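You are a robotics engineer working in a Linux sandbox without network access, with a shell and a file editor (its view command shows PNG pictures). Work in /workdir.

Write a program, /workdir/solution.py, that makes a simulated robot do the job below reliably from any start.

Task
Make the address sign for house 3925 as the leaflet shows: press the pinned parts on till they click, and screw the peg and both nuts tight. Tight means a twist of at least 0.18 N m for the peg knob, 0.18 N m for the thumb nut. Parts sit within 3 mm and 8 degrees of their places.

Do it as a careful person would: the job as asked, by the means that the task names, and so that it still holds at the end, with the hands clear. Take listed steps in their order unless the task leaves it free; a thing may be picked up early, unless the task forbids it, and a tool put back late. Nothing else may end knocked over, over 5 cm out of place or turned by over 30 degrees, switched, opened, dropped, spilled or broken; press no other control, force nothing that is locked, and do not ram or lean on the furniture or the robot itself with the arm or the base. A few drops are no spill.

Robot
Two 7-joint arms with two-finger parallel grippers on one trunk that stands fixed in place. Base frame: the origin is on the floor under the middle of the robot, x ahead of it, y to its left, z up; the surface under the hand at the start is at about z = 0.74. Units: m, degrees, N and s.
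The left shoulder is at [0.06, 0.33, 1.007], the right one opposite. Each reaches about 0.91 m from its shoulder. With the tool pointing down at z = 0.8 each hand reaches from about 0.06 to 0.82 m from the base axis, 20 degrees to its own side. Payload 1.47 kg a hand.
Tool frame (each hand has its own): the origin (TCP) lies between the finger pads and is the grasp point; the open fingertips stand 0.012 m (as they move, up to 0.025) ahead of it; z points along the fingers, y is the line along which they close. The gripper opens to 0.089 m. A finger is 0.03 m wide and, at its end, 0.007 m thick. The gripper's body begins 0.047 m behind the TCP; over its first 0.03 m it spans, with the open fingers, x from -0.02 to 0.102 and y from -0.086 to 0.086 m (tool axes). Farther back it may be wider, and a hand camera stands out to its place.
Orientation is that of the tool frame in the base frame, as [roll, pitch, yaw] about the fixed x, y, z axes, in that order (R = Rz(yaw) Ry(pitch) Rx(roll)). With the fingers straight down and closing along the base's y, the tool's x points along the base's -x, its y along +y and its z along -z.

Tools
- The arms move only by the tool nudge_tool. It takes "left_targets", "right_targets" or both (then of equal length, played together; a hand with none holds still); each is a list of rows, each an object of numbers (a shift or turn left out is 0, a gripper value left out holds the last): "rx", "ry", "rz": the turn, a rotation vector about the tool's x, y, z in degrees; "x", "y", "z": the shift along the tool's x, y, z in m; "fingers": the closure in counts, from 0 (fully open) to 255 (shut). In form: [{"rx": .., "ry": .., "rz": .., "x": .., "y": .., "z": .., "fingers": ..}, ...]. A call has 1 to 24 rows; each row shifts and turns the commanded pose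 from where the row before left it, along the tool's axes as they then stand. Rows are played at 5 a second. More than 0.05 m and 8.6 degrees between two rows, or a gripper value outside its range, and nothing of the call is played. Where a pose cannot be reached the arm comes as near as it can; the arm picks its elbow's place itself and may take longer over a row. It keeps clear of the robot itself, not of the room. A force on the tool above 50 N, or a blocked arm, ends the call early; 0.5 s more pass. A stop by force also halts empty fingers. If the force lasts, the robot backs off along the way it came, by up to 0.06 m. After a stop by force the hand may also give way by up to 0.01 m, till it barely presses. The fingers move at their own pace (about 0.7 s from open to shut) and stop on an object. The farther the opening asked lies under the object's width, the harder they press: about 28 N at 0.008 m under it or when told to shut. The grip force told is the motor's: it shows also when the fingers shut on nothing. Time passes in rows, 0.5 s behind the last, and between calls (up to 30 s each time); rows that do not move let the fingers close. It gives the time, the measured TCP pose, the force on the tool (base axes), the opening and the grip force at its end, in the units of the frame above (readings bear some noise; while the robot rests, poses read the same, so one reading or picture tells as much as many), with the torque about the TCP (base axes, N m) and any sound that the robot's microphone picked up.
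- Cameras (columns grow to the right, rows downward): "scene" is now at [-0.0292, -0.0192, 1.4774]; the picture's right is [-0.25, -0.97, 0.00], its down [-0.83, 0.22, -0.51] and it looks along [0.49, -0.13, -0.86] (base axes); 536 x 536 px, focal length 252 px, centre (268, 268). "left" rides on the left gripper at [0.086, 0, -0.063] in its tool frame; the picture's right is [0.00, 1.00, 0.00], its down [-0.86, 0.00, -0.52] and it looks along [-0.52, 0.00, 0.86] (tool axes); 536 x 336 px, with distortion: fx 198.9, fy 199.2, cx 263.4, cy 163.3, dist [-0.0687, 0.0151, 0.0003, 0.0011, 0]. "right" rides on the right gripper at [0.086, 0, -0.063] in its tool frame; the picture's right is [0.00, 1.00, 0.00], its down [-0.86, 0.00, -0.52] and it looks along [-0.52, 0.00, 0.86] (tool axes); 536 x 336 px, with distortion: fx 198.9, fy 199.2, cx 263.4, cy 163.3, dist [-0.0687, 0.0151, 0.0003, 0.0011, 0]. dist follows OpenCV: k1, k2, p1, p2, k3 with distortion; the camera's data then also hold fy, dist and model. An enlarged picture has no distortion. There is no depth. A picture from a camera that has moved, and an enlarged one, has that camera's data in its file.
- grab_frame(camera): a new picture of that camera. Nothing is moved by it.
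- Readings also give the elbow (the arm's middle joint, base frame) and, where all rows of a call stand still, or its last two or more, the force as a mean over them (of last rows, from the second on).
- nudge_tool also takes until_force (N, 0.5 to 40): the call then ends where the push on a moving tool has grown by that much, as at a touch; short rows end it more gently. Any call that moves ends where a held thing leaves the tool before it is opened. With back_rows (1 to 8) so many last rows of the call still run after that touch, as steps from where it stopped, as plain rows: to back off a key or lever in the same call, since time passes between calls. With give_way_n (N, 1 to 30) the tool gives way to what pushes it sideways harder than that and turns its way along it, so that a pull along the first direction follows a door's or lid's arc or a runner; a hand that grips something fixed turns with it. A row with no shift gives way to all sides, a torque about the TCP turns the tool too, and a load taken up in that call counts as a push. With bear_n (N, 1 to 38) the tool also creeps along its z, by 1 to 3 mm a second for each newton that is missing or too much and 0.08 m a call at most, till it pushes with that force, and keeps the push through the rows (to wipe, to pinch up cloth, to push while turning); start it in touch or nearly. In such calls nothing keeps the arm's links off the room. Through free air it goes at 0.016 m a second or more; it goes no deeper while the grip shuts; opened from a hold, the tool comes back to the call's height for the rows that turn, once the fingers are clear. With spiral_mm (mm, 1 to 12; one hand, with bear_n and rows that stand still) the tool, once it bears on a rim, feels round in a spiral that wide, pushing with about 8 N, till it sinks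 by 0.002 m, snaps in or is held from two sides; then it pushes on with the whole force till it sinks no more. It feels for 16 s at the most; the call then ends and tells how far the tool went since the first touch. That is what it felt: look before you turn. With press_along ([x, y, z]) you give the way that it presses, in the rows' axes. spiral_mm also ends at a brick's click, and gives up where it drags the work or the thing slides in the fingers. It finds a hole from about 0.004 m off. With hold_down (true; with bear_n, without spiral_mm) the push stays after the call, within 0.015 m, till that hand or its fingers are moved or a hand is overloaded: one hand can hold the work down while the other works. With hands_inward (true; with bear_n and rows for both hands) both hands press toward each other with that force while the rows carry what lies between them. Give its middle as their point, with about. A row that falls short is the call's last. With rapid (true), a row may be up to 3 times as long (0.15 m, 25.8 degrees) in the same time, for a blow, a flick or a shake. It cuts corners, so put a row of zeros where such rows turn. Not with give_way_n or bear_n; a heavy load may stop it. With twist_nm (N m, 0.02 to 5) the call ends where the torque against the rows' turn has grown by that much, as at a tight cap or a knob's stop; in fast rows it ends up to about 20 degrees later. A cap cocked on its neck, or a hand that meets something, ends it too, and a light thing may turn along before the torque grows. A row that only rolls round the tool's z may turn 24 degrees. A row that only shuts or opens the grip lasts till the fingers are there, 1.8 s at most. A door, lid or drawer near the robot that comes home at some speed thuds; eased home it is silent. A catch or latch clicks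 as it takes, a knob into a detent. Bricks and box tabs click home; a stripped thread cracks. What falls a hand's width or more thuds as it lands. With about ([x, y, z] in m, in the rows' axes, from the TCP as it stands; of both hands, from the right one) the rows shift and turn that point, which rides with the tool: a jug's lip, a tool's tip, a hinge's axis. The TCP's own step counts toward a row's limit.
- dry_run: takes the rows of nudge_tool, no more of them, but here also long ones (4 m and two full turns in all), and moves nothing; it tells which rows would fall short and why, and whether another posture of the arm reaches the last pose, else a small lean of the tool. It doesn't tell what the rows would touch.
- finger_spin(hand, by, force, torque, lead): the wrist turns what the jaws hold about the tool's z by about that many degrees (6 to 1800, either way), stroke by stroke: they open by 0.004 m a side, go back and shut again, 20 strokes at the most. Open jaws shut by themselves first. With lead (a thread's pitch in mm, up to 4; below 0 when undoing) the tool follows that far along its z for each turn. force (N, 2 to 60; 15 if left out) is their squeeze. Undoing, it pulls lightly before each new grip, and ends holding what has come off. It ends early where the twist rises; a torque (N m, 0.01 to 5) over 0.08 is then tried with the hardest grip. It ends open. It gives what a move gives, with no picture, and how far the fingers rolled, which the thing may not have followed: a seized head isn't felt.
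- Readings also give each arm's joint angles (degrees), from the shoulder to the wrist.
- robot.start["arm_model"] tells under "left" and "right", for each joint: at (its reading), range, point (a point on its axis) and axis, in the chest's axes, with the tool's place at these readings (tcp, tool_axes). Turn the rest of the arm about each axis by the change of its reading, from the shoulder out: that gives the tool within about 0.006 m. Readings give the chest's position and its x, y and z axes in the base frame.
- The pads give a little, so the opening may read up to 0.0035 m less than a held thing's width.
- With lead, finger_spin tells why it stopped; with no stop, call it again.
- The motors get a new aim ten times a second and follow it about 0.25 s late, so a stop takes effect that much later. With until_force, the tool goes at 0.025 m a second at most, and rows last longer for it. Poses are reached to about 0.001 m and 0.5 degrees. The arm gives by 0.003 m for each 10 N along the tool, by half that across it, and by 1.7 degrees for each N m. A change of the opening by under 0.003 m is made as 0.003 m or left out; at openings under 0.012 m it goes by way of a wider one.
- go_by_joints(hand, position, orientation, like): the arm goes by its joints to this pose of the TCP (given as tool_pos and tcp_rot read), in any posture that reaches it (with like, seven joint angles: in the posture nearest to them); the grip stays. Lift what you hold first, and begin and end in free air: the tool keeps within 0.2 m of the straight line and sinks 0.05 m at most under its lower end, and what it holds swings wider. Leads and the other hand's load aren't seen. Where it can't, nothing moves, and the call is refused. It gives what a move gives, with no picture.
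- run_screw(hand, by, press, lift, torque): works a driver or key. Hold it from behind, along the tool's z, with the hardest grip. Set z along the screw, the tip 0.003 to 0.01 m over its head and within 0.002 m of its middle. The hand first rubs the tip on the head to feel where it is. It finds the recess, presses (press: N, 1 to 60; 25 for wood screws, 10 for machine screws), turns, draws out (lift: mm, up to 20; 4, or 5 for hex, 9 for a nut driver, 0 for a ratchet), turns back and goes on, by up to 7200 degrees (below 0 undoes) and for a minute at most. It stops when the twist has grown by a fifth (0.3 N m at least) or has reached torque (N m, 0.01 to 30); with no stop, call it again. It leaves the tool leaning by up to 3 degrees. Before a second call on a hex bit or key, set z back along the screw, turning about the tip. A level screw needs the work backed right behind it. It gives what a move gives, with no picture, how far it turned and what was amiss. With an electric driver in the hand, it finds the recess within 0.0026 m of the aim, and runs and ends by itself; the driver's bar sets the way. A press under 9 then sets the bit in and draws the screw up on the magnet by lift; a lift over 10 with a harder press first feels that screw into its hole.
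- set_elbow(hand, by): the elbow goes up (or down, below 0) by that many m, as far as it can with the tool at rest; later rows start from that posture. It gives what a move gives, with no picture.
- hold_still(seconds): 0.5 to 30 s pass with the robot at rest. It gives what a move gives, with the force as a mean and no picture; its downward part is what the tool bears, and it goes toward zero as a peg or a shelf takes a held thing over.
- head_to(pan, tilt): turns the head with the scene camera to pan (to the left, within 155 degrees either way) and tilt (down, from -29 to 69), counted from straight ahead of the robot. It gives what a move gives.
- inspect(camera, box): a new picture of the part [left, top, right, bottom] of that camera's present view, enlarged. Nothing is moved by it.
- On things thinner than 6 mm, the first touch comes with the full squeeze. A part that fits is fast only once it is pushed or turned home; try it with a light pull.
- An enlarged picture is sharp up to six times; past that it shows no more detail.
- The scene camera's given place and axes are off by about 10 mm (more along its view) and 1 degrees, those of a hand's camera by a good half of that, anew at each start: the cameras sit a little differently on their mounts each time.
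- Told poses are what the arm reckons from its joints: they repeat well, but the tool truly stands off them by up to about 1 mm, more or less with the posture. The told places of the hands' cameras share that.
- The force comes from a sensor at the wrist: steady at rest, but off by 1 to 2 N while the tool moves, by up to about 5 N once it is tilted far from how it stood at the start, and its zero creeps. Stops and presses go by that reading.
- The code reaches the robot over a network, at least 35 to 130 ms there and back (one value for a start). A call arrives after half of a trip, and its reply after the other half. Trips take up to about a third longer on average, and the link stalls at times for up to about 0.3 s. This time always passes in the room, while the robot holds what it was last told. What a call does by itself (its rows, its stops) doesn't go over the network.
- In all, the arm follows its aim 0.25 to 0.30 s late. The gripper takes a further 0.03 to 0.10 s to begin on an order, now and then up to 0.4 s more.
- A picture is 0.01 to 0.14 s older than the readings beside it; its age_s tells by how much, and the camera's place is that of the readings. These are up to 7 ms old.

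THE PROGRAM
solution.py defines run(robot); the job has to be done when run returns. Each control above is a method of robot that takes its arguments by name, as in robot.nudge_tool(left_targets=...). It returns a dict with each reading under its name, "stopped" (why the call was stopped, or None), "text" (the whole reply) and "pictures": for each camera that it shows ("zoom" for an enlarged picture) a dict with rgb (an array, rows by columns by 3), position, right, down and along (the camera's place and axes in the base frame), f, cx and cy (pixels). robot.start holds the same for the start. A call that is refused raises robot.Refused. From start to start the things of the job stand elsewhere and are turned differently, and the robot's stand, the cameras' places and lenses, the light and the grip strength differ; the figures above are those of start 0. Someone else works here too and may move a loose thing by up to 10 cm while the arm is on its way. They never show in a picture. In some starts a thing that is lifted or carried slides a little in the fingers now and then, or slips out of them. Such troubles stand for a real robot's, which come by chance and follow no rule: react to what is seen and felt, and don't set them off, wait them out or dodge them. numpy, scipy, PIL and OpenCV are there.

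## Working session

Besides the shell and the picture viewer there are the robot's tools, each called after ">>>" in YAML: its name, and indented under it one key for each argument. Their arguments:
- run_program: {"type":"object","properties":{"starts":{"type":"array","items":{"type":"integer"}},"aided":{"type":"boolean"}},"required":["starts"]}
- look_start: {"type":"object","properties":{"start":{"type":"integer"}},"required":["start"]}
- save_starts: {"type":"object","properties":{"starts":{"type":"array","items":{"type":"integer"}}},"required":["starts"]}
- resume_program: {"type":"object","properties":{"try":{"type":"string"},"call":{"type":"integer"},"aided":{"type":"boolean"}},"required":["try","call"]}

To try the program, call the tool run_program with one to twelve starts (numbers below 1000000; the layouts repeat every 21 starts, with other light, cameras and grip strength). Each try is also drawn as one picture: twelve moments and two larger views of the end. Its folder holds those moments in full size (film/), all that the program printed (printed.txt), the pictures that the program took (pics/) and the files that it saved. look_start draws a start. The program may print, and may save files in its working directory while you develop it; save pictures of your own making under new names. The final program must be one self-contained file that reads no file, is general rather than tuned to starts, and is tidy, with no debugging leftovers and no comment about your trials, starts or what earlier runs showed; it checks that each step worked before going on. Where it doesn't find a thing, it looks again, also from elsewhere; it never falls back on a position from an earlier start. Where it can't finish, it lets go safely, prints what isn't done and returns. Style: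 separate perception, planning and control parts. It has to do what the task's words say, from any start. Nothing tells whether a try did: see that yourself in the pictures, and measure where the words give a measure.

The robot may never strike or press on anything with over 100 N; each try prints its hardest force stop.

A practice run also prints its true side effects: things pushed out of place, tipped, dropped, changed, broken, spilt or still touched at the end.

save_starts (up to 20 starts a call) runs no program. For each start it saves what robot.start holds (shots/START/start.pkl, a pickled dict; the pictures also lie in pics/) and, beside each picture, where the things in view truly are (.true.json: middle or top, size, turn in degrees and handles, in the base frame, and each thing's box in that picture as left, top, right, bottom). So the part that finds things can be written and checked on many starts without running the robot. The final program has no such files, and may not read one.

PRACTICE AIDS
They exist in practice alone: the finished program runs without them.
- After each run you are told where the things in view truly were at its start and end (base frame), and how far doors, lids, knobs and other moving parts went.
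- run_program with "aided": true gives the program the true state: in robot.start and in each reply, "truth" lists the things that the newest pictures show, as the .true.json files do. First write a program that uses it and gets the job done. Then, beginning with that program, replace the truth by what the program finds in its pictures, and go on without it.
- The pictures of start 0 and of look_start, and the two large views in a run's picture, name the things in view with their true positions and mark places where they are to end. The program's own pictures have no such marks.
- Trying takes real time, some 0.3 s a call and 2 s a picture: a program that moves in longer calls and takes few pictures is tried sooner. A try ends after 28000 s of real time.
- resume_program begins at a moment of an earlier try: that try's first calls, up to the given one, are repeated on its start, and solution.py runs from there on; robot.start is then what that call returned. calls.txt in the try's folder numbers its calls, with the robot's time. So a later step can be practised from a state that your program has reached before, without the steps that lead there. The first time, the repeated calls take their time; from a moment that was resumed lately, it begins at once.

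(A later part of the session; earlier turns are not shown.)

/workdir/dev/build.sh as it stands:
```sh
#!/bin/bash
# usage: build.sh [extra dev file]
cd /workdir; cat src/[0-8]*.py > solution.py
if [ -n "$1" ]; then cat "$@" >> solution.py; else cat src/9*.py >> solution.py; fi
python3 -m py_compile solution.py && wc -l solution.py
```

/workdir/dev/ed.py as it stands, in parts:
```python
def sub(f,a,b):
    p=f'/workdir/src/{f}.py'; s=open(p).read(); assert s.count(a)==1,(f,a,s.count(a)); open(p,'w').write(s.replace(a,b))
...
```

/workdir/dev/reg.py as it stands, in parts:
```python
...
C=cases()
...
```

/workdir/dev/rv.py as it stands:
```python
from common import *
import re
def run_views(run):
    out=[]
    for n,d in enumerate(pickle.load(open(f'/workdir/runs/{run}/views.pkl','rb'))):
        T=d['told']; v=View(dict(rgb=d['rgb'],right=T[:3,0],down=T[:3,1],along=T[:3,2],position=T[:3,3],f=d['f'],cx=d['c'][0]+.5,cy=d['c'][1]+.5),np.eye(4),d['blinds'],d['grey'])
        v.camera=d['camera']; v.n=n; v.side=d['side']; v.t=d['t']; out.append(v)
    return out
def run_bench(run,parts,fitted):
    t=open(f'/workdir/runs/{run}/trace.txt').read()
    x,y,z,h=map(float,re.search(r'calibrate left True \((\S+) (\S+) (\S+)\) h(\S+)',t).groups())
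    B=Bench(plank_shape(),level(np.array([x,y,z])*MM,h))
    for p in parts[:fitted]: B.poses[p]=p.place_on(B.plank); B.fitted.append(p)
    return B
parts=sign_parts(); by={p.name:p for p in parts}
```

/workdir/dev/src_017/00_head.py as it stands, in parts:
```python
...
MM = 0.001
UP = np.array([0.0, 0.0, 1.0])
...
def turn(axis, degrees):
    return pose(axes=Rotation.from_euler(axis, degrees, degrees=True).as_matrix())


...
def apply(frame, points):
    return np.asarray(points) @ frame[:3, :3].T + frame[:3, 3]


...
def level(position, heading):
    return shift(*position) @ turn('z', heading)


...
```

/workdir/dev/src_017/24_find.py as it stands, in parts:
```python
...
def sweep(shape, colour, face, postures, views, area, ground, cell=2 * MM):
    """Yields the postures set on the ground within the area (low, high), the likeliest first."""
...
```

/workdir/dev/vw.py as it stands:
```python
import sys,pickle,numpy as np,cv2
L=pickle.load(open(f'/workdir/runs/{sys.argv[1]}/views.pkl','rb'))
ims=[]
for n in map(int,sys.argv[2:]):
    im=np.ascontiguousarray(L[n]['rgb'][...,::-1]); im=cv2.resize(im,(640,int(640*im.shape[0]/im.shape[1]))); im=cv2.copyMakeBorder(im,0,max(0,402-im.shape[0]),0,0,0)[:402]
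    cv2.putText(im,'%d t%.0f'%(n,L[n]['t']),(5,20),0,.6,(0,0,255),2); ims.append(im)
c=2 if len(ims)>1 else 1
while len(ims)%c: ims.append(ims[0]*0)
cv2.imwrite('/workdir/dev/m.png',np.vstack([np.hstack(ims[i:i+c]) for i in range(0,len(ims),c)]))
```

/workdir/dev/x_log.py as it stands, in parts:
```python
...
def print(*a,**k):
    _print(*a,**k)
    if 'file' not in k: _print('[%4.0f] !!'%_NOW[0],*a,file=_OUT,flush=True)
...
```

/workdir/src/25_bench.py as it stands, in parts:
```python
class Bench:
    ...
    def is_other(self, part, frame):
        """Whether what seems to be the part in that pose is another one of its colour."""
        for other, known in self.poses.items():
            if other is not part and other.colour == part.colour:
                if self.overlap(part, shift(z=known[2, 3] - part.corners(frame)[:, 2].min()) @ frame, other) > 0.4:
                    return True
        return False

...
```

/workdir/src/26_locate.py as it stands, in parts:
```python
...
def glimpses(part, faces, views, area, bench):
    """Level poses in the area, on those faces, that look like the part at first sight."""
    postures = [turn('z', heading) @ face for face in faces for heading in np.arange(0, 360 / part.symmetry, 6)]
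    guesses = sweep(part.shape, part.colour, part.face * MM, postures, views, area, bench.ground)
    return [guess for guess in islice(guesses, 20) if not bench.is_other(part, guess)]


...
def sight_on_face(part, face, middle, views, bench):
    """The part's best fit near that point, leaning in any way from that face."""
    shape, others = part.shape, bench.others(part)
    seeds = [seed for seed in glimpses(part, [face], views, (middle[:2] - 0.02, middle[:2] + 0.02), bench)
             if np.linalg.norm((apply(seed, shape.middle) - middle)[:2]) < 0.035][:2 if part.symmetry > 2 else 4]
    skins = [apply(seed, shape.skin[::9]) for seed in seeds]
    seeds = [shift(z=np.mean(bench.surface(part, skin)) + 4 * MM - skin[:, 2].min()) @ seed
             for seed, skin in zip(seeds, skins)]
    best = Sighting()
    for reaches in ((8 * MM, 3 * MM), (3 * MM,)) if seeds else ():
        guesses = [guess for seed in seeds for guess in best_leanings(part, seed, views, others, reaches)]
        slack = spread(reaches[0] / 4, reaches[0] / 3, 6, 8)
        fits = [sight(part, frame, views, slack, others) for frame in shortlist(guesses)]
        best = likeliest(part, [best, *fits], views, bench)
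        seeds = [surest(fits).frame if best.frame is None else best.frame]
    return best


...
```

```bash
cd /workdir/dev; grep -h '<<<' r1.txt r2.txt; wc -l r1.txt r2.txt; for s in 22 25 34 36 37 40 3; do echo == $s; grep -n -B6 '!!' ../runs/017_start$s/trace.txt | grep -v "^--" | grep -v "complete\|sim " | cut -c1-190 | grep -B5 "batten\|in the way\|not in the f" | head -24; done | head -120
```

```text
 21 015_start0   yellow daisy    was 0.83 (427.0, -476.4, 763.6, 94.9, 179.9)    now 0.78 (0.4270 -0.4764 0.7544) h5.3 t0.2            21s <<<
 23 015_start0   yellow daisy    was 0.79 (419.4, -441.3, 763.8, -149.1, 179.9)  now 0.75 (0.4194 -0.4414 0.7545) h0.2 t0.1            22s <<<
 37 015_start14  yellow daisy    was 0.87 (569.9, -413.8, 762.8, 150.7, 179.8)   now 0.81 (0.5698 -0.4138 0.7535) h21.6 t0.2           22s <<<
 39 015_start14  yellow daisy    was 0.82 (439.5, -437.4, 763.3, -164.8, 179.9)  now 0.79 (0.4395 -0.4374 0.7541) h-0.9 t0.1           23s <<<
 57 015_start4   upper slat      was 0.65 (652.5, -247.9, 773.3, 165.0, 11.1)    now 0.00 None                                          0s <<<
 61 015_start5   yellow daisy    was 0.81 (540.2, -483.4, 757.5, 177.1, 152.2)   now 0.79 (0.5402 -0.4792 0.7493) h3.1 t27.7           28s <<<
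 63 015_start5   yellow daisy    was 0.74 (527.5, -439.6, 763.7, -22.7, 179.9)   now 0.71 (0.5276 -0.4397 0.7545) h-1.5 t0.3           27s <<<
 64 015_start5   yellow daisy    was 0.83 (527.4, -439.8, 763.5, 20.8, 179.9)    now 0.80 (0.5274 -0.4398 0.7542) h-1.6 t0.0           28s <<<
 96 016_start29  far thumb nut   was 0.49 (399.0, 170.8, 759.5, 4.3, 145.1)      now 0.67 (0.4099 0.1707 0.7447) h12.3 t37.9           19s <<<
146 017_start21  far thumb nut   was 0.00 None                                   now 0.72 (0.3596 -0.0321 0.7438) h-5.5 t36.2          20s <<<
149 017_start21  far thumb nut   was 0.00 None                                   now 0.68 (0.3599 -0.0322 0.7439) h5.8 t36.4           21s <<<
159 017_start23  far thumb nut   was 0.47 (397.8, 148.2, 758.5, -3.0, 145.5)     now 0.71 (0.4084 0.1481 0.7438) h15.0 t36.5           27s <<<
161 017_start23  far thumb nut   was 0.46 (397.9, 148.1, 758.3, -4.2, 145.4)     now 0.70 (0.4085 0.1483 0.7436) h14.6 t36.1           26s <<<
164 017_start23  far thumb nut   was 0.49 (397.8, 148.2, 758.6, 18.8, 145.7)     now 0.74 (0.4084 0.1482 0.7438) h7.4 t36.4            24s <<<
178 017_start3   digit five      was 0.45 (322.2, 15.6, 759.6, -167.6, 83.7)     now 0.46 (0.3209 0.0014 0.7707) h161.9 t83.7          83s <<<
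207 017_start39  far thumb nut   was 0.00 None                                   now 0.72 (0.3090 -0.1472 0.7438) h30.1 t36.3          22s <<<
210 017_start39  far thumb nut   was 0.00 None                                   now 0.71 (0.3091 -0.1470 0.7438) h29.5 t36.5          21s <<<
212 017_start39  far thumb nut   was 0.50 (298.2, -147.0, 758.7, 4.3, 145.4)     now 0.71 (0.3089 -0.1470 0.7439) h26.2 t36.4          20s <<<
213 017_start39  far thumb nut   was 0.50 (298.3, -147.1, 758.6, -2.6, 145.6)    now 0.73 (0.3090 -0.1471 0.7439) h29.2 t36.5          20s <<<
   93 r1.txt
   94 r2.txt
  187 total
== 22
56-[ 277]       right (525.2 -322.3 856.5) h37.0 t179.7 gap 0.0 [-9.9 -0.7 20.3] heard: snap
57-[ 277]    bear 22 {} (525.2 -322.3 856.5) h37.0 t179.7 gap 0.0
58-[ 278] MOVE yellow daisy final right cost 3.4 slant 1/0 from (418.3 -543.9 740.5) h20.9 t1.1 to (475.8 -261.7 767.0) h36.1 t0.0
59-[ 289]    confirm 21 (417.7 -543.6 739.5) h21.0 t0.1 was (418.3 -543.9 740.5) h20.9 t1.1
60-[ 293]       right (418.7 -542.8 776.9) h128.0 t179.8 gap 56.1 [ 0.  -0.2  2.1] stopped in row 3 (right hand): the force on the tool changed by as much as was asked; the commanded pose no
61:[ 293] !! yellow daisy: something is in the way of the fingers
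176-[ 730]    height 6.2 (-0.2 0.3 6.2) h0.0 t0.2
177-[ 794]       right (524.8 168.2 821.0) h-130.3 t179.8 gap 40.3 [ 0.6 -0.1  0.4] fingers rolled: 1180.0 | strokes: 7
178-[ 862]       right (524.5 167.9 818.5) h-53.7 t179.4 gap 39.3 [ 0.3 -0.3  0.6] fingers rolled: 839.0 | strokes: 7 | stopped: the twist at the wrist rose to the torque asked for
179-[ 863]    verify 52
180-[ 866] MOVE hanger batten final right cost 5.4 slant 0/0 from (294.7 220.1 755.0) h90.1 t0.5 to (523.8 212.4 767.0) h0.1 t0.0
181-[ 875]    note hanger batten 0.73 True (295.0 220.0 756.0) h-89.8 t0.7
182:[ 875] !! hanger batten: it does not lie as it seemed to
== 25
69-[ 327]       right (626.8 -211.1 805.7) h89.9 t179.8 gap 0.0 [-0.2  0.1  0.5] stopped in row 4 (right hand): the force on the tool changed by as much as was asked; the commanded pose now 
70-[ 328]       right (627.4 -210.9 804.5) h-90.1 t179.9 gap 0.0 [-9.8 -2.5 21.4] heard: snap
71-[ 328]    bear 22 {} (627.4 -210.9 804.5) h-90.1 t179.9 gap 0.0
72-[ 329] MOVE orange daisy final right cost 3.5 slant 1/0 from (531.6 -303.9 755.8) h-0.6 t0.7 to (723.5 -211.0 765.5) h36.0 t0.0
73-[ 343]    confirm 25 (530.9 -304.6 752.9) h-0.1 t0.7 was (531.6 -303.9 755.8) h-0.6 t0.7
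74:[ 348] !! orange daisy: it is not in the fingers
--
110-[ 533]       right (674.7 -196.1 804.6) h-162.2 t179.9 gap 0.0 [ 0.  -0.2  0.6] stopped in row 2 (right hand): the force on the tool changed by as much as was asked; the commanded pose n
111-[ 533] MOVE digit three final left cost 3.8 slant 1/0 from (533.8 49.7 755.4) h-87.1 t0.5 to (674.5 94.0 765.5) h-0.0 t0.0
112-[ 548]    confirm 40 (534.2 49.4 755.4) h-87.2 t0.1 was (533.8 49.7 755.4) h-87.1 t0.5
113-[ 553]    picked gap 40.1 j [ 30.  28.   1. 111.  -1.  40.  35.]
114-[ 555]       left (527.0 50.1 822.2) h4.3 t179.8 gap 30.0 [0.8 0.2 0. ] stopped in row 1 (left hand): the held thing left the tool; the commanded pose is now the measured one
115:[ 555] !! digit three: it is not in the fingers
--
218-[1257]    verify 71
219-[1258] MOVE far thumb nut final left cost 2.9 slant 1/0 from (427.7 -65.7 754.3) h12.7 t0.5 to (727.1 262.4 776.9) h15.0 t0.0
220-[1272]    confirm 72 (428.5 -65.6 755.1) h14.5 t0.3 was (427.7 -65.7 754.3) h12.7 t0.5
221-[1276]    picked gap 26.8 j [ 47.  28.  -0. 112.   0.  40. 106.]
222-[1278]       left (429.2 -65.7 824.3) h-14.1 t179.5 gap 16.3 [ 1.3  0.5 -0.2] stopped in row 3 (left hand): the held thing left the tool; the commanded pose is now the measured one
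223:[1278] !! far thumb nut: it is not in the fingers
== 34
70-[ 323]    bear 22 {} (626.8 -261.6 805.9) h-118.3 t179.6 gap 0.0
71-[ 324] MOVE orange daisy final right cost 3.5 slant 0/0 from (532.4 -355.1 755.4) h0.2 t0.2 to (724.5 -261.9 766.9) h36.0 t0.0
72-[ 337]    confirm 24 (532.8 -354.8 754.3) h-0.1 t0.4 was (532.4 -355.1 755.4) h0.2 t0.2
73-[ 342]    picked gap 40.4 j [ -3.  18.  -0. 128.   1.  34. -22.]
74-[ 345]       right (599.4 -321.9 871.2) h67.7 t179.7 gap 31.2 [ 0.5 -0.2  0.2] stopped in row 4 (right hand): the held thing left the tool; the commanded pose is now the measured one
75:[ 345] !! orange daisy: it is not in the fingers
181-[ 816]    height 5.1 (-0.9 -0.2 5.1) h0.0 t0.2
182-[ 878]       left (675.2 168.1 818.6) h42.2 t179.3 gap 40.4 [-0.9  0.2  0.2] fingers rolled: 1150.0 | strokes: 7
183-[ 945]       left (674.6 168.0 817.1) h-166.4 t178.9 gap 39.2 [-0.9  0.4  0.3] fingers rolled: 825.0 | strokes: 7 | stopped: the twist at the wrist rose to the torque asked for
184-[ 947]    verify 54
185-[ 949] MOVE hanger batten final left cost 5.4 slant 0/0 from (444.9 219.6 755.0) h90.0 t0.4 to (675.0 211.9 766.7) h0.0 t0.0
186-[ 960]    note hanger batten 0.79 True (444.8 220.0 755.5) h-89.9 t0.4
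187:[ 960] !! hanger batten: it does not lie as it seemed to
== 36
54:[ 276] !! yellow daisy: it is no longer where it was
170-[ 774]       left (526.2 217.7 818.7) h62.7 t179.1 gap 40.5 [ 0.  -0.5  0.1] fingers rolled: 950.0 | strokes: 6
171-[ 837]       left (524.4 218.0 817.1) h-43.9 t179.1 gap 39.1 [-0.1 -0.7  0.2] fingers rolled: 940.0 | strokes: 6
172-[ 861]       left (524.3 218.2 816.7) h167.0 t179.6 gap 39.1 [-0.2 -0.4  0.2] fingers rolled: 85.0 | strokes: 3 | stopped: the twist at the wrist rose to the torque asked for
173-[ 862]    verify 48
174-[ 864] MOVE hanger batten final left cost 5.5 slant 2/0 from (295.6 270.2 756.7) h89.6 t2.2 to (525.0 262.4 766.7) h0.1 t0.0
175-[ 876]    note hanger batten 0.73 True (294.9 270.3 755.6) h-89.9 t0.5
176:[ 876] !! hanger batten: it does not lie as it seemed to
177-[ 876] MOVE hanger batten final left cost 5.4 slant 1/0 from (294.9 270.3 755.6) h-89.9 t0.5 to (525.0 262.4 766.7) h0.1 t0.0
178:[ 888] !! hanger batten: it needs a closer look
== 37
== 40
158-[ 596]       left (576.0 168.1 821.1) h22.9 t179.7 gap 26.6 [ 0.  -0.7  0.3] stopped in row 4 (left hand): the force on the tool changed by as much as was asked; the commanded pose now l
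159-[ 596]    height 4.9 (-0.8 0.1 4.9) h0.0 t0.2
160-[ 659]       left (576.2 168.6 818.6) h-104.1 t179.5 gap 40.3 [-0.2 -0.3  0.3] fingers rolled: 1170.0 | strokes: 7
161-[ 727]       left (575.9 168.1 816.6) h23.1 t179.4 gap 39.2 [-0.2 -0.2  0.3] fingers rolled: 799.0 | strokes: 7 | stopped: the twist at the wrist rose to the torque asked for
162-[ 728]    verify 42
163-[ 730] MOVE hanger batten final left cost 5.4 slant 1/0 from (344.5 220.4 755.5) h-89.8 t0.6 to (575.0 212.7 767.0) h0.1 t0.0
164:[ 738] !! hanger batten: it needs a closer look
== 3
180-[1100]       right (626.1 -228.6 801.9) h-89.6 t179.8 gap 0.0 [-10.2  -2.9  22.5] heard: snap
181-[1100]    bear 22 {} (626.1 -228.6 801.9) h-89.6 t179.8 gap 0.0
182-[1101] MOVE lantern final left cost 3.4 slant 0/0 from (524.7 239.5 755.3) h37.8 t0.4 to (624.5 63.4 766.4) h0.0 t0.0
183-[1114]    confirm 67 (525.0 239.8 754.9) h37.8 t0.6 was (524.7 239.5 755.3) h37.8 t0.4
184-[1118]       left (525.4 239.0 796.3) h60.3 t179.3 gap 54.4 [-1.6 -0.4  2.3] stopped in row 3 (left hand): the force on the tool changed by as much as was asked; the commanded pose now l
185:[1119] !! lantern: something is in the way of the fingers
```

```bash
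cd /workdir/dev; export OMP_NUM_THREADS=1; cat > t45.py <<'E'
from reg import *
run,name,ns,conf,res,poses=C[57]
print(poses)
V=run_views(run); B=run_bench(run,parts,0); p=by[name]; vs=[V[n] for n in ns]
for k,(x,y,z,h,t) in poses.items():
    if k!=name and t<12: B.poses[by[k]]=level(np.array([x,y,z])*MM,h)
spot=vs[0].blinds[0][0][:3,3]-(0.11+p.shape.radius/3)*UP; print(spot)
postures=[turn('z',h) for h in np.arange(0,180,6)]
for g in islice(sweep(p.shape,p.colour,p.face*MM,postures,vs,(spot[:2]-.02,spot[:2]+.02),B.ground),6): print(fmt(g),B.is_other(p,g),np.linalg.norm((apply(g,p.shape.middle)-spot)[:2]))
E
python3 t45.py; python3 vw.py 015_start4 21 22 23; grep -n "slat" ../runs/015_start4/trace.txt | cut -c1-150; grep -n "def distinct" -A10 ../src/*.py
```

```text
{'planter frame': (675.8, -293.8, 767.0, 0.1, 0.0), 'lower slat': (675.8, -314.8, 822.5, -179.9, 0.0), 'upper slat': (675.7, -272.8, 822.5, 0.1, 0.0), 'yellow daisy': (530.7, -440.5, 754.8, 24.3, 1.2), 'orange daisy': (532.5, -305.0, 754.4, 0.2, 0.1), 'pink daisy': (532.2, -224.8, 754.6, 0.2, 0.4), 'digit three': (533.8, 49.5, 755.2, -87.1, 0.9), 'digit nine': (535.2, -130.4, 754.7, -0.1, 1.0), 'digit two': (504.0, -51.9, 754.9, 61.5, 0.6), 'digit five': (534.6, 160.3, 755.1, 0.1, 0.0), 'lantern': (539.5, 259.8, 755.6, 0.0, 0.2), 'peg knob': (424.8, 163.0, 754.5, 28.7, 2.0), 'near thumb nut': (427.9, -65.8, 753.5, 11.9, 0.7), 'hanger batten': (436.5, 334.6, 755.3, -96.0, 0.1), 'far thumb nut': (450.4, 78.2, 753.7, -4.2, 2.0)}
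[ 0.6764 -0.2731  0.8269]
(0.6538 -0.2457 0.7665) h168.0 t0.0 False 0.03551189770374181
(0.6078 -0.2357 0.7642) h168.0 t0.0 False 0.07815058068005741
(0.6998 -0.2617 0.7665) h162.0 t0.0 True 0.025969460784353592
(0.6818 -0.3377 0.7587) h0.0 t0.0 False 0.06486614252994422
(0.6398 -0.2437 0.7665) h0.0 t0.0 False 0.046952823903971964
(0.5918 -0.2937 0.7549) h90.0 t0.0 False 0.08712593657375793
6:[ 102]    note lower slat 0.58 True (462.0 -365.7 754.3) h90.2 t1.0
7:[ 102]    note upper slat 0.58 True (461.8 -179.9 754.6) h90.0 t0.2
32:[ 201] MOVE lower slat final right cost 5.3 slant 1/0 from (462.0 -365.7 754.3) h90.2 t1.0 to (675.8 -314.8 822.5) h-179.9 t0.0
44:[ 235] MOVE upper slat final right cost 5.5 slant 0/0 from (461.8 -179.9 754.6) h90.0 t0.2 to (675.7 -272.8 822.5) h0.1 t0.0
59:[ 290] !! upper slat: it does not click
60:[ 306]    examine upper slat [21, 22, 23] 0.65 (652.5 -247.9 773.3) h165.0 t11.1
61:[ 306] MOVE upper slat final right cost 6.1 slant 11/0 from (652.5 -247.9 773.3) h165.0 t11.1 to (675.7 -272.8 822.5) h-179.9 t0.0
../src/00_head.py:74:def distinct(points, distance):
../src/00_head.py-75-    """The points, without those that lie within that distance of an earlier one."""
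../src/00_head.py-76-    return [point for k, point in enumerate(points)
../src/00_head.py-77-            if all(np.linalg.norm(point - earlier) > distance for earlier in points[:k])]
../src/00_head.py-78-
../src/00_head.py-79-
../src/00_head.py-80-def tilt_of(frame):
../src/00_head.py-81-    return np.degrees(np.arccos(np.clip(frame[2, 2], -1, 1)))
../src/00_head.py-82-
../src/00_head.py-83-
../src/00_head.py-84-def heading_of(frame):
```

View /workdir/dev/m.png

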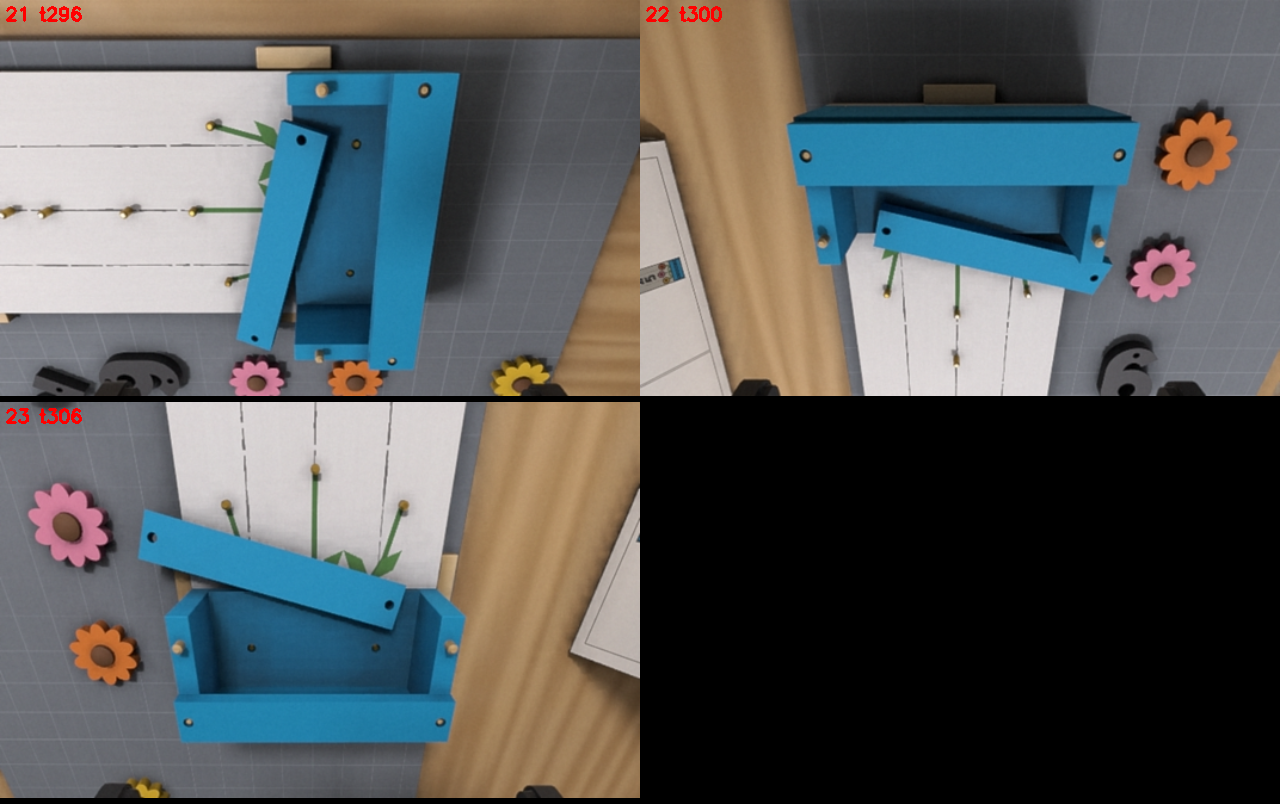

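```bash
cd /workdir/dev; export OMP_NUM_THREADS=1; python3 - <<'E'
from ed import *
sub('26_locate','''    seeds = [seed for seed in glimpses(part, [face], views, (middle[:2] - 0.02, middle[:2] + 0.02), bench)
             if np.linalg.norm((apply(seed, shape.middle) - middle)[:2]) < 0.035][:2 if part.symmetry > 2 else 4]
''','''    seeds = [seed for seed in glimpses(part, [face], views, (middle[:2] - 0.02, middle[:2] + 0.02), bench)
             if np.linalg.norm((apply(seed, shape.middle) - middle)[:2]) < 0.03 + shape.radius / 3]
    seeds = seeds[:2 if part.symmetry > 2 else 4]
''')
E
timeout 400 python3 reg.py 0 1 '#(57|14|81|179|146) '; cd ..; cat src/00_head.py src/22_calib.py src/40_kin.py
```

```text
 14 014_start2   planter frame   was 0.65 (580.7, -498.6, 751.3, 82.3, 7.8)      now 0.65 (0.5807 -0.4986 0.7513) h82.3 t7.8           19s 
 57 015_start4   upper slat      was 0.65 (652.5, -247.9, 773.3, 165.0, 11.1)    now 0.65 (0.6526 -0.2479 0.7734) h165.0 t11.1          5s 
 81 016_start27  planter frame   was 0.56 (552.8, -474.8, 753.8, 16.7, 14.1)     now 0.56 (0.5528 -0.4748 0.7538) h16.7 t14.1          19s 
146 017_start21  far thumb nut   was 0.00 None                                   now 0.72 (0.3596 -0.0321 0.7438) h-5.5 t36.2          25s <<<
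179 017_start3   digit five      was 0.92 (460.9, 37.5, 774.1, 3.1, 90.0)        now 0.92 (0.4609 0.0375 0.7740) h3.1 t90.0            21s 
"""Builds the address sign for house 3925, step by step as its leaflet shows.

The file has five parts: geometry, the kit (shapes and places), perception, planning and
control. Poses are 4x4 matrices in the base frame, in metres; the kit is drawn in millimetres.
"""
from collections import Counter, defaultdict
from dataclasses import dataclass, replace
from functools import cache
from itertools import combinations, islice, product

import cv2
import numpy as np
from scipy.spatial import cKDTree
from scipy.spatial.transform import Rotation

MM = 0.001
UP = np.array([0.0, 0.0, 1.0])


# ======================================================================================
# Geometry
# ======================================================================================

def pose(position=(0, 0, 0), axes=None):
    out = np.eye(4)
    out[:3, 3] = position
    if axes is not None:
        out[:3, :3] = axes
    return out


def shift(x=0.0, y=0.0, z=0.0):
    return pose((x, y, z))


def turn(axis, degrees):
    return pose(axes=Rotation.from_euler(axis, degrees, degrees=True).as_matrix())


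def inverse(frame):
    return pose(-frame[:3, :3].T @ frame[:3, 3], frame[:3, :3].T)


def apply(frame, points):
    return np.asarray(points) @ frame[:3, :3].T + frame[:3, 3]


def unit(vectors):
    return vectors / np.maximum(np.linalg.norm(vectors, axis=-1, keepdims=True), 1e-12)


def moved(frame, step):
    """The frame shifted by step[:3] and turned about its origin by step[3:], in outer axes."""
    return pose(frame[:3, 3] + step[:3], Rotation.from_rotvec(step[3:]).as_matrix() @ frame[:3, :3])


def difference(frame, other):
    """The step with which moved() takes `other` to `frame`."""
    spin = Rotation.from_matrix(frame[:3, :3] @ other[:3, :3].T).as_rotvec()
    return np.r_[frame[:3, 3] - other[:3, 3], spin]


def apart(frame, other):
    """Distance (m) and angle (degrees) between two frames."""
    step = difference(frame, other)
    return np.linalg.norm(step[:3]), np.degrees(np.linalg.norm(step[3:]))


def nearest(frames, other):
    """Of the frames, the one that is turned least from the other."""
    return min(frames, key=lambda frame: apart(frame, other)[1])


def distinct(points, distance):
    """The points, without those that lie within that distance of an earlier one."""
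    return [point for k, point in enumerate(points)
            if all(np.linalg.norm(point - earlier) > distance for earlier in points[:k])]


def tilt_of(frame):
    return np.degrees(np.arccos(np.clip(frame[2, 2], -1, 1)))


def heading_of(frame):
    return np.degrees(np.arctan2(frame[1, 0] - frame[0, 1], frame[0, 0] + frame[1, 1]))


def level(position, heading):
    return shift(*position) @ turn('z', heading)


def box_corners(frame, low, high):
    return apply(frame, np.array(list(product(*zip(low, high)))))


def spread(across, height, lean, spin):
    """Standard deviations for the six components of a step; lean and spin in degrees."""
    return np.r_[across, across, height, np.radians([lean, lean, spin])]


def match_rim(plank, frame, view, reach):
    """Searches across the outline of the plank's top for the place where its white ends."""
    on_top = np.abs(plank.edges[:, 2] - PLANK_TOP) < 0.1 * MM
    index = np.flatnonzero(on_top & (np.abs(plank.edges[:, :2] / plank.high[:2]).max(1) > 0.99))
    index = index[view.sees(apply(frame, plank.edges[index]))]
    points, pixels, _, normals = edge_lines(plank, frame, view, index)
    if not len(points):
        return Matches(points, normals, np.zeros(0), np.zeros(0))
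    reach = reach * view.scale(points.mean(0))
    offsets = np.arange(-np.ceil(reach) - 3, np.ceil(reach) + 4)
    white = sample(view.tones, pixels[:, None] + offsets[:, None] * normals[:, None])[..., 2]
    fall = white[:, :-4] - white[:, 4:]
    found = offsets[2:-2][fall.argmax(1)]
    clear = np.clip(4 * fall.max(1) / white.max(1), 0, 1)
    return Matches(points, normals, found, clear / (1 + (found / (0.4 * reach)) ** 2) ** 2)


def calibrate(plank, frame, views, height_slack):
    """Fits the plank's pose and a hand camera's place on its mount to that camera's views."""
    slack = np.r_[spread(0.03, height_slack, 0.1, 3), spread(0.005, 0.01, 0.5, 0.5)]
    anchor, correction = frame, inverse(views[0].told) @ views[0].camera
    for reach in (50, 30, 18, 10, 6, 3, 1.5, 1.0, 0.7, 0.5):
        visible = [visible_edges(plank, frame, view) if reach < 2 else None for view in views]
        for _ in range(3):
            normal = np.diag(1 / slack ** 2)
            target = normal @ np.r_[difference(anchor, frame), difference(np.eye(4), correction)]
            for view, index in zip(views, visible):
                matches = (match_rim(plank, frame, view, reach * MM) if index is None
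                           else match_edges(plank, frame, view, reach * MM, index))
                slopes = np.c_[matches.slopes(view, frame[:3, 3]),
                               -matches.slopes(view, view.eye) @ np.kron(np.eye(2), view.told[:3, :3])]
                weighted = slopes.T * matches.weights / (16 + 4 * reach ** 2)
                normal, target = normal + weighted @ slopes, target + weighted @ matches.offsets
            step = np.linalg.solve(normal, target)
            frame, correction = moved(frame, step[:6]), moved(correction, step[6:])
            for view in views:
                view.camera = view.told @ correction
    return frame, correction


# ======================================================================================
# Planning
# ======================================================================================

DOWN = pose(axes=np.diag([-1.0, 1.0, -1.0]))
CAMERA_MOUNT = pose((0.0862, 0.0, -0.0632),
                    np.array([[0, 1, 0], [-0.856, 0, -0.517], [-0.517, 0, 0.856]]).T)
FULLY_OPEN = 0.0888
ROLL_LIMIT = 166.0
SWIVEL_LIMIT = 35.0
APPROACH = 0.06
FREE_HEIGHT = 0.95


def pointing_down(position, heading, lean=0.0):
    """A tool pose. At heading 0 the camera is on the robot's side; a lean lifts its gaze."""
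    return level(position, heading) @ turn('y', -lean) @ DOWN


def raised(tool, height):
    return pose((*tool[:2, 3], max(tool[2, 3], height)), tool[:3, :3])


def fingertips(gap):
    """How far the fingertips stand ahead of the tool's origin at that opening."""
    return np.interp(gap, [0, 0.013, 0.028, 0.041, 0.056, 0.070, FULLY_OPEN],
                     [0.0245, 0.0253, 0.0253, 0.0243, 0.0220, 0.0188, 0.0123])


def hand_boxes(gap):
    """The hand as boxes (low corner, high corner) in the tool frame; the fingers come first."""
    half, tip = gap / 2 / MM, fingertips(gap) / MM
    finger = [((-15, half, tip - 46), (15, half + 7.3, tip)),
              ((-8.5, half, tip - 46), (8.5, half + 14.5, tip - 8.3)),
              ((-15, half - 2, tip - 58), (15, half + 24, tip - 42)),
              ((-15, half - 6, tip - 68), (15, half + 35, tip - 54)),
              ((-15, 0, -75), (15, max(half + 44, 50), tip - 63))]
    boxes = [box for (x0, y0, z0), (x1, y1, z1) in finger
             for box in (((x0, y0, z0), (x1, y1, z1)), ((x0, -y1, z0), (x1, -y0, z1)))]
    boxes += [((-33, -50, -200), (33, 50, -45)), ((-58, -20, -200), (0, 20, -74)),
              ((68, -16, -98), (108, 16, -58)), ((0, -6, -125), (80, 6, -78))]
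    return np.array(boxes) * MM


class Chain:
    """The kinematics of one arm."""

    def __init__(self, start, side):
        model = start['arm_model'][side]
        chest = pose(start['chest position'], np.array(start['chest axes']).T)
        self.reference = np.array(model['at'])
        self.limits = np.array(model['range'])
        self.pivots = apply(chest, model['point'])
        self.axes = unit(np.array(model['axis']) @ chest[:3, :3].T)
        self.tool = chest @ pose(model['tcp'], np.array(model['tool_axes']).T)

    def forward(self, joints):
        """The tool's pose, and each joint's pivot and axis."""
        turns = Rotation.from_rotvec(self.axes * (joints - self.reference)[:, None], degrees=True).as_matrix()
        frame, pivots, axes = np.eye(4), [], []
        for rotation, pivot, axis in zip(turns, self.pivots, self.axes):
            pivots.append(apply(frame, pivot))
            axes.append(frame[:3, :3] @ axis)
            frame = frame @ pose(pivot - rotation @ pivot, rotation)
        return frame @ self.tool, np.array(pivots), np.array(axes)

    def _converge(self, target, joints, freedom):
        """Joint angles for the target, sought from the given ones; `freedom` weighs each joint."""
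        low, high = self.limits.T + [[4], [-4]]
        low[3], low[6], high[6] = 33, -720, 720
        for _ in range(25):
            tool, pivots, axes = self.forward(joints)
            error = difference(target, tool) * [1, 1, 1, 0.3, 0.3, 0.3]
            if np.linalg.norm(error) < 5e-4:
                return np.r_[joints[:6], (joints[6] + 180) % 360 - 180]
            slopes = np.r_[np.cross(axes, tool[:3, 3] - pivots).T, 0.3 * axes.T] * freedom
            step = freedom * (slopes.T @ np.linalg.solve(slopes @ slopes.T + 1e-4 * np.eye(6), error))
            joints = np.clip(joints + np.degrees(step) * min(1, 0.5 / np.abs(step).max()), low, high)
        return None

    def solve(self, target, swivel=SWIVEL_LIMIT):
        """Joint angles that reach the target with the elbow up and not stretched, or None.

        Where the wrist cannot roll far enough, the elbow swings aside a little.
        """
        offset = target[:3, 3] - self.pivots[0]
        joints = np.array([np.degrees(np.arctan2(offset[1], offset[0])) * self.axes[0, 2], 15, 0, 100, 0, 70, 0])
        tool = self.forward(joints)[0]
        joints[6] = self.axes[6] @ self.tool[:3, 2] * np.degrees(difference(target, tool)[3:] @ tool[:3, 2])
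        joints = self._converge(target, joints, np.array([1, 1, 0.1, 1, 1, 1, 1]))
        if joints is not None and abs(joints[6]) > ROLL_LIMIT:
            joints[6] = np.sign(joints[6]) * ROLL_LIMIT
            joints = self._converge(target, joints, np.array([1, 1, 1, 1, 1, 1, 0]))
        return joints if joints is not None and abs(joints[2]) < swivel else None

    def staging(self, tool):
        """A pose in free air over the tool's and its joint angles, drawn in where it is out of reach."""
        inward = unit((self.pivots[0] - tool[:3, 3]) * [1, 1, 0])
        for pull in (0, 0.04, 0.08, 0.12):
            high = shift(*pull * inward) @ raised(tool, FREE_HEIGHT)
            joints = self.solve(high, 2 * SWIVEL_LIMIT)
            if joints is not None:
                return high, joints
        return raised(tool, FREE_HEIGHT), None

    def reaches(self, tool):
        """The joint angles at a pose that can be reached from free air, or None."""
        joints, high = self.solve(tool), self.staging(tool)[1]
        return None if joints is None or high is None or abs(joints[6] - high[6]) > 90 else joints

    def strain(self, tool):
        """None out of reach; else a cost that grows toward the ends of the arm's range."""
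        joints = self.solve(tool)
        before = None if joints is None else self.reaches(tool @ shift(z=-APPROACH))
        if before is None or abs(joints[6] - before[6]) > 90:
            return None
        return max(abs(joints[6]) - 110, 0) / 25 + max(60 - joints[3], 0) / 15 + abs(joints[2]) / 10

    def twist(self, joints, start, end):
        """The turn about the vertical from one tool pose to another that the wrist can follow."""
        goal = self.solve(end)
        twist = heading_of(end @ inverse(start))
        if goal is None:
            return twist
        change = np.sign(self.forward(joints)[2][6, 2]) * (goal[6] - joints[6])
        return min((twist - 360, twist, twist + 360), key=lambda option: abs(option - change))
```

```bash
cd /workdir; cat src/10_shape.py src/11_kit.py
```

```text
# ======================================================================================
# The kit: shapes of the parts and their places on the plank
# ======================================================================================

def arc(x, y, rx, ry, start, end):
    count = int(abs(end - start) / 12) + 2
    angles = np.radians(np.linspace(start, end, count))
    return [(x + rx * np.cos(a), y + ry * np.sin(a)) for a in angles]


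def circle(x, y, radius):
    return arc(x, y, radius, radius, 0, 360)[:-1]


def rectangle(x0, y0, x1, y1):
    return [(x0, y0), (x1, y0), (x1, y1), (x0, y1)]


def mirrored(right_half):
    return right_half + [(-x, y) for x, y in reversed(right_half)]


@dataclass
class Solid:
    """Outlines stacked at rising heights. A hollow one is cut out of the solids before it."""
    outlines: list
    heights: list
    hollow: bool = False
    coloured: bool = True

    def rings(self):
        rings = np.array([np.c_[outline, np.full(len(outline), z)]
                          for outline, z in zip(self.outlines, self.heights)], float)
        x, y = rings[0, :, 0], rings[0, :, 1]
        anticlockwise = x @ np.roll(y, -1) > y @ np.roll(x, -1)
        return rings if anticlockwise != self.hollow else rings[:, ::-1]


def slab(outline, bottom, top, **kind):
    return Solid([outline, outline], [bottom, top], **kind)


def bore(x, y, radius, top):
    return slab(circle(x, y, radius), 0, top, hollow=True)


def turned(x, y, profile, **kind):
    return Solid([circle(x, y, r) for r, _ in profile], [z for _, z in profile], **kind)


def pin(x, y, foot, length, radius=2.4):
    profile = [(radius, foot), (radius, foot + length - 1.7), (radius - 1.3, foot + length)]
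    return turned(x, y, profile, coloured=False)


class Shape:
    """A part as perception and planning need it: edge samples, skin samples and a filled grid.

    The origin lies in the underside. `marks` are flat printed outlines as (outline, height).
    """

    def __init__(self, solids, marks=(), step=1.5, cell=0.4):
        corners = np.concatenate([solid.rings().reshape(-1, 3) for solid in solids])
        self.low, self.high = corners.min(0) * MM, corners.max(0) * MM
        self.middle = (self.low + self.high) / 2
        self.radius = np.linalg.norm(self.high - self.low) / 2
        self.cell = cell * MM
        self.origin = self.low - 2 * self.cell
        self.grid = self._fill([*solids, *(slab(outline, 1, top, coloured=False) for outline, top in marks)])
        self.centroid = self.origin + self.cell * np.argwhere(self.grid).mean(0)[::-1]
        self._trace(solids, marks, step)
        self.skin, self.skin_normals = self._cover(max(step, 2.0) * MM)
        self.skin_coloured = self.matter(self.skin) == 1

    def _fill(self, solids):
        size = np.ceil((self.high - self.origin) / self.cell).astype(int) + 3
        grid = np.zeros(size[::-1], np.uint8)
        for solid in solids:
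            rings = (solid.rings() * MM - self.origin) / self.cell
            levels = rings[:, 0, 2]
            for layer in range(int(np.ceil(levels[0] - 0.01)), int(levels[-1] + 0.01) + 1):
                at = np.interp(layer, levels, np.arange(len(levels)))
                lower = min(int(at), len(levels) - 2)
                ring = rings[lower] + (at - lower) * (rings[lower + 1] - rings[lower])
                value = 0 if solid.hollow else 1 if solid.coloured else 2
                cv2.fillPoly(grid[layer], [np.round(ring[:, :2] * 16).astype(np.int32)], value, shift=4)
        return grid

    def matter(self, points):
        """0 in the air, 1 in the part's own colour and 2 in other material."""
        index = np.rint((points - self.origin) / self.cell).astype(np.int32)
        index = np.clip(index, 0, np.array(self.grid.shape[::-1]) - 1)
        return self.grid[index[..., 2], index[..., 1], index[..., 0]]

    def _trace(self, solids, marks, step):
        """Samples all edges, each with its direction and the normals of its two faces."""
        samples = []

        def along_ring(ring, below, above):
            sides = np.roll(ring, -1, 0) - ring
            ends = np.cumsum(np.linalg.norm(sides, axis=1))
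            count = max(int(ends[-1] / step), 16)
            at = (np.arange(count) + 0.5) * ends[-1] / count
            i = np.searchsorted(ends, at)
            way = unit(sides[i])
            points = ring[i] + sides[i] - way * (ends[i] - at)[:, None]
            samples.append(np.c_[points, way, below[i], above[i]])

        for solid in solids:
            rings = solid.rings()
            caps = np.tile(UP, (rings.shape[1], 1))
            walls = unit(np.cross(np.roll(rings[:-1], -1, 1) - rings[:-1], np.diff(rings, axis=0)))
            faces = [-caps, *walls, caps]
            for k, ring in enumerate(rings):
                along_ring(ring, faces[k], faces[k + 1])
            for lower, upper, wall in zip(rings, rings[1:], walls):
                count = max(int((upper[0, 2] - lower[0, 2]) / min(step, 2.0)), 1)
                for share in (np.arange(count) + 0.5) / count:
                    samples.append(np.c_[lower + share * (upper - lower), unit(upper - lower),
                                         np.roll(wall, 1, 0), wall])
        samples = np.concatenate(samples)
        samples[:, :3] *= MM
        sharp = np.sum(samples[:, 6:9] * samples[:, 9:], 1) < 0.8
        angles = (np.arange(16) + 0.5) * np.pi / 8
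        across = np.cross(samples[:, 3:6], samples[:, 6:9])
        around = samples[:, None, :3] + 4 * self.cell * (
            np.cos(angles)[:, None] * samples[:, None, 6:9] + np.sin(angles)[:, None] * across[:, None])
        buried = (self.matter(around) > 0).mean(1)
        square = np.abs(np.sum(samples[:, 6:9] * samples[:, 9:], 1)) < 0.3
        real = (buried < 0.95) & ~(square & (buried > 0.47) & (buried < 0.66))
        samples, sharp = [samples[real]], [sharp[real]]
        for outline, height in marks:
            flat = np.tile(UP, (len(outline), 1))
            along_ring(np.c_[outline, np.full(len(outline), height)], flat, flat)
            samples[-1][:, :3] *= MM
            sharp.append(np.ones(len(samples[-1]), bool))
        self.edges, self.ways, self.normals_a, self.normals_b = np.hsplit(np.concatenate(samples), 4)
        self.sharp = np.concatenate(sharp)

    def _cover(self, spacing):
        """Evenly spread points of the surface, with their outward directions."""
        stride = max(int(spacing / self.cell), 1)
        filled = (self.grid > 0).astype(np.int8)
        points, normals = [], []
        for axis in range(3):
            start = np.full(3, stride // 2)
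            steps = np.full(3, stride)
            start[axis], steps[axis] = 0, 1
            change = np.diff(filled[tuple(slice(a, None, b) for a, b in zip(start, steps))], axis=axis)
            index = np.argwhere(change)
            sign = -change[tuple(index.T)]
            index = index * steps + start
            index[:, axis] += sign < 0
            points.append(index[:, ::-1] * self.cell + self.origin)
            normals.append(np.outer(sign, np.eye(3)[2 - axis]))
        return np.concatenate(points), np.concatenate(normals)

    def hides(self, points, eye):
        """Which of the points this shape hides from the eye, all in its own frame."""
        rays = unit(eye - points)
        with np.errstate(divide='ignore', invalid='ignore'):
            bounds = np.array([(self.low - points) / rays, (self.high - points) / rays])
        enter = np.maximum(np.nanmax(bounds.min(0), 1), 0)
        leave = np.nanmin(bounds.max(0), 1)
        crossing = np.flatnonzero(enter < leave)
        hidden = np.zeros(len(points), bool)
        if len(crossing):
            depths = np.linspace(enter[crossing], leave[crossing], 40).T
            probes = points[crossing, None] + depths[..., None] * rays[crossing, None]
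            hidden[crossing] = self.matter(probes).any(1)
        return hidden


def digit_shape(outline, *openings):
    cuts = [slab(opening, 0, 11, hollow=True) for opening in openings]
    return Shape([slab(outline, 0, 11), *cuts, bore(0, 25, 2.8, 11), bore(0, -25, 2.8, 11)])


def digit_shapes():
    three = (arc(0, -11.9, 20.7, 19.9, -157, 41) + arc(0, 13.1, 19.2, 18.6, -35, 157)
             + arc(0, 13.1, 5.7, 5.2, 168, -90) + [(-5.1, 7.8), (-5.1, -5.7)]
             + arc(0, -11.9, 7.2, 6.3, 90, -166))
    nine = (arc(0, -11.5, 20.7, 20.2, -150, 0) + arc(0, 10.6, 20.7, 21.2, 0, 290)
            + arc(0, -11.5, 7.2, 6.7, 0, -156))
    two = (rectangle(-18.6, -31.8, 20.1, -18.2)[:3] + [(0.8, -18.2)] + arc(0, 11, 20.2, 20.8, -41, 169)
           + arc(0, 11, 6.7, 7.2, 173, -38) + [(-18.6, -17.3)])
    five = (arc(0, -9.4, 21.3, 22.3, -153, 103) + [(-4.4, 18.3), (17, 18.3), (17, 31.7), (-17.4, 31.7),
                                                   (-19.3, -2.6), (-7.1, -3.4)]
            + arc(0, -9.4, 7.7, 8.6, 145, -160))
    return {'three': digit_shape(three), 'two': digit_shape(two), 'five': digit_shape(five),
            'nine': digit_shape(nine, arc(0, 10.6, 7.2, 7.7, 0, 360)[:-1])}


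def daisy_shape():
    petal = np.array(arc(0, 13.9, 5.1, 8.3, 13, 167)[:-1:2])
    outline = np.concatenate([petal @ turn('z', 36 * k)[:2, :2].T for k in range(10)])
    boss = turned(0, 0, [(8, 9.2), (8, 11.5), (5, 13.6), (1, 14.2)], coloured=False)
    return Shape([slab(outline, 0, 9.2), boss, bore(0, 0, 2.8, 8)], step=1.2)


def knob_shape(stem):
    head = [(13, stem), (13, stem + 10), (10.9, stem + 12.6), (4, stem + 13.8)]
    return Shape([turned(0, 0, [(7.5, 0), (7.5, stem)]), turned(0, 0, head), bore(0, 0, 3.2, 8)], step=1.0)


def lantern_shape():
    """Its origin is the middle of the window, over the pin; the eye lies 55 mm above that."""
    roof = mirrored([(22.8, 21.1), (22.8, 23.7), (8, 39)])
    eye = [(5, 38), *arc(0, 55, 9.5, 9.5, -58, 238), (-5, 38)]
    panes = [[(-13.8, 17.3), (0, 2), (13.8, 17.3)], [(-15.3, 15), (-15.3, -14.6), (-1.8, 0.2)],
             [(13.8, -16.9), (0, -1.6), (-13.8, -16.9)], [(15.3, -14.6), (15.3, 15), (1.8, 0.2)]]
    return Shape([slab(eye, 0, 6), bore(0, 55, 3.7, 6), slab(rectangle(-18.9, -21, 18.9, 22), 0, 18.3),
                  slab(roof, 0, 19.8), slab(rectangle(-22.8, -26.5, 22.8, -20.5), 0, 19.8)],
                 marks=[(pane, 18.3) for pane in panes])


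def batten_shape():
    loop = arc(0, 20, 24.7, 24.7, -16, 196) + arc(0, 20, 21.9, 21.9, 198, -18)
    return Shape([slab(loop, 3.8, 6.6, coloured=False), slab(rectangle(-75.3, -14, 75.3, 14), 0, 10),
                  bore(-52, 0, 3.6, 10), bore(52, 0, 3.6, 10)], step=2.0)


def slat_shape():
    return Shape([slab(rectangle(-75.4, -13, 75.4, 13), 0, 9), bore(-69.5, 0, 2.8, 9), bore(69.5, 0, 2.8, 9)],
                 step=2.0)


def frame_shape():
    walls = mirrored([(75.5, -36), (75.5, 36), (63.7, 36), (63.7, -28)])
    pins = [pin(x, y, 55.5, 8.5) for x in (-69.5, 69.5) for y in (-21, 21)]
    return Shape([*pins, slab(rectangle(-75.5, -36, 75.5, 36), 0, 8), slab(walls, 8, 55.5),
                  bore(-40, 0, 2.8, 8), bore(40, 0, 2.8, 8)], step=3.0, cell=0.5)


def plank_shape():
    pins = [pin(x, y, 12, 7.6) for x, y in [(-40, -269), (40, -269), (-49, -187), (49, -187), (0, -170)]]
    pins += [pin(0, y + end, 12, 11) for y in (-104, -30, 44, 118) for end in (-25, 25)]
    studs = [turned(x, y, [(3, 12), (3, 11 + length), (2, 12 + length)], coloured=False)
             for x, y, length in [(0, 243, 12.5), (-52, 287, 16), (52, 287, 16)]]
    return Shape([*pins, pin(0, 188, 12, 4.6), *studs, slab(rectangle(-75.5, -305, 75.5, 305), 0, 12)],
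                 step=4.0, cell=0.6)
```

```bash
cd /workdir; dev/build.sh; awk 'length>120{print FILENAME": "FNR}' solution.py; grep -n "open(\|pickle\|truth\|development" solution.py; python3 -m pyflakes solution.py 2>&1 | head; rm -rf dev/src_018; cp -r src dev/src_018; md5sum solution.py
```

```text
2098 solution.py
python3.13: No module named pyflakes
33c25b8d6d7765b00387c1410789fa38  solution.py
```

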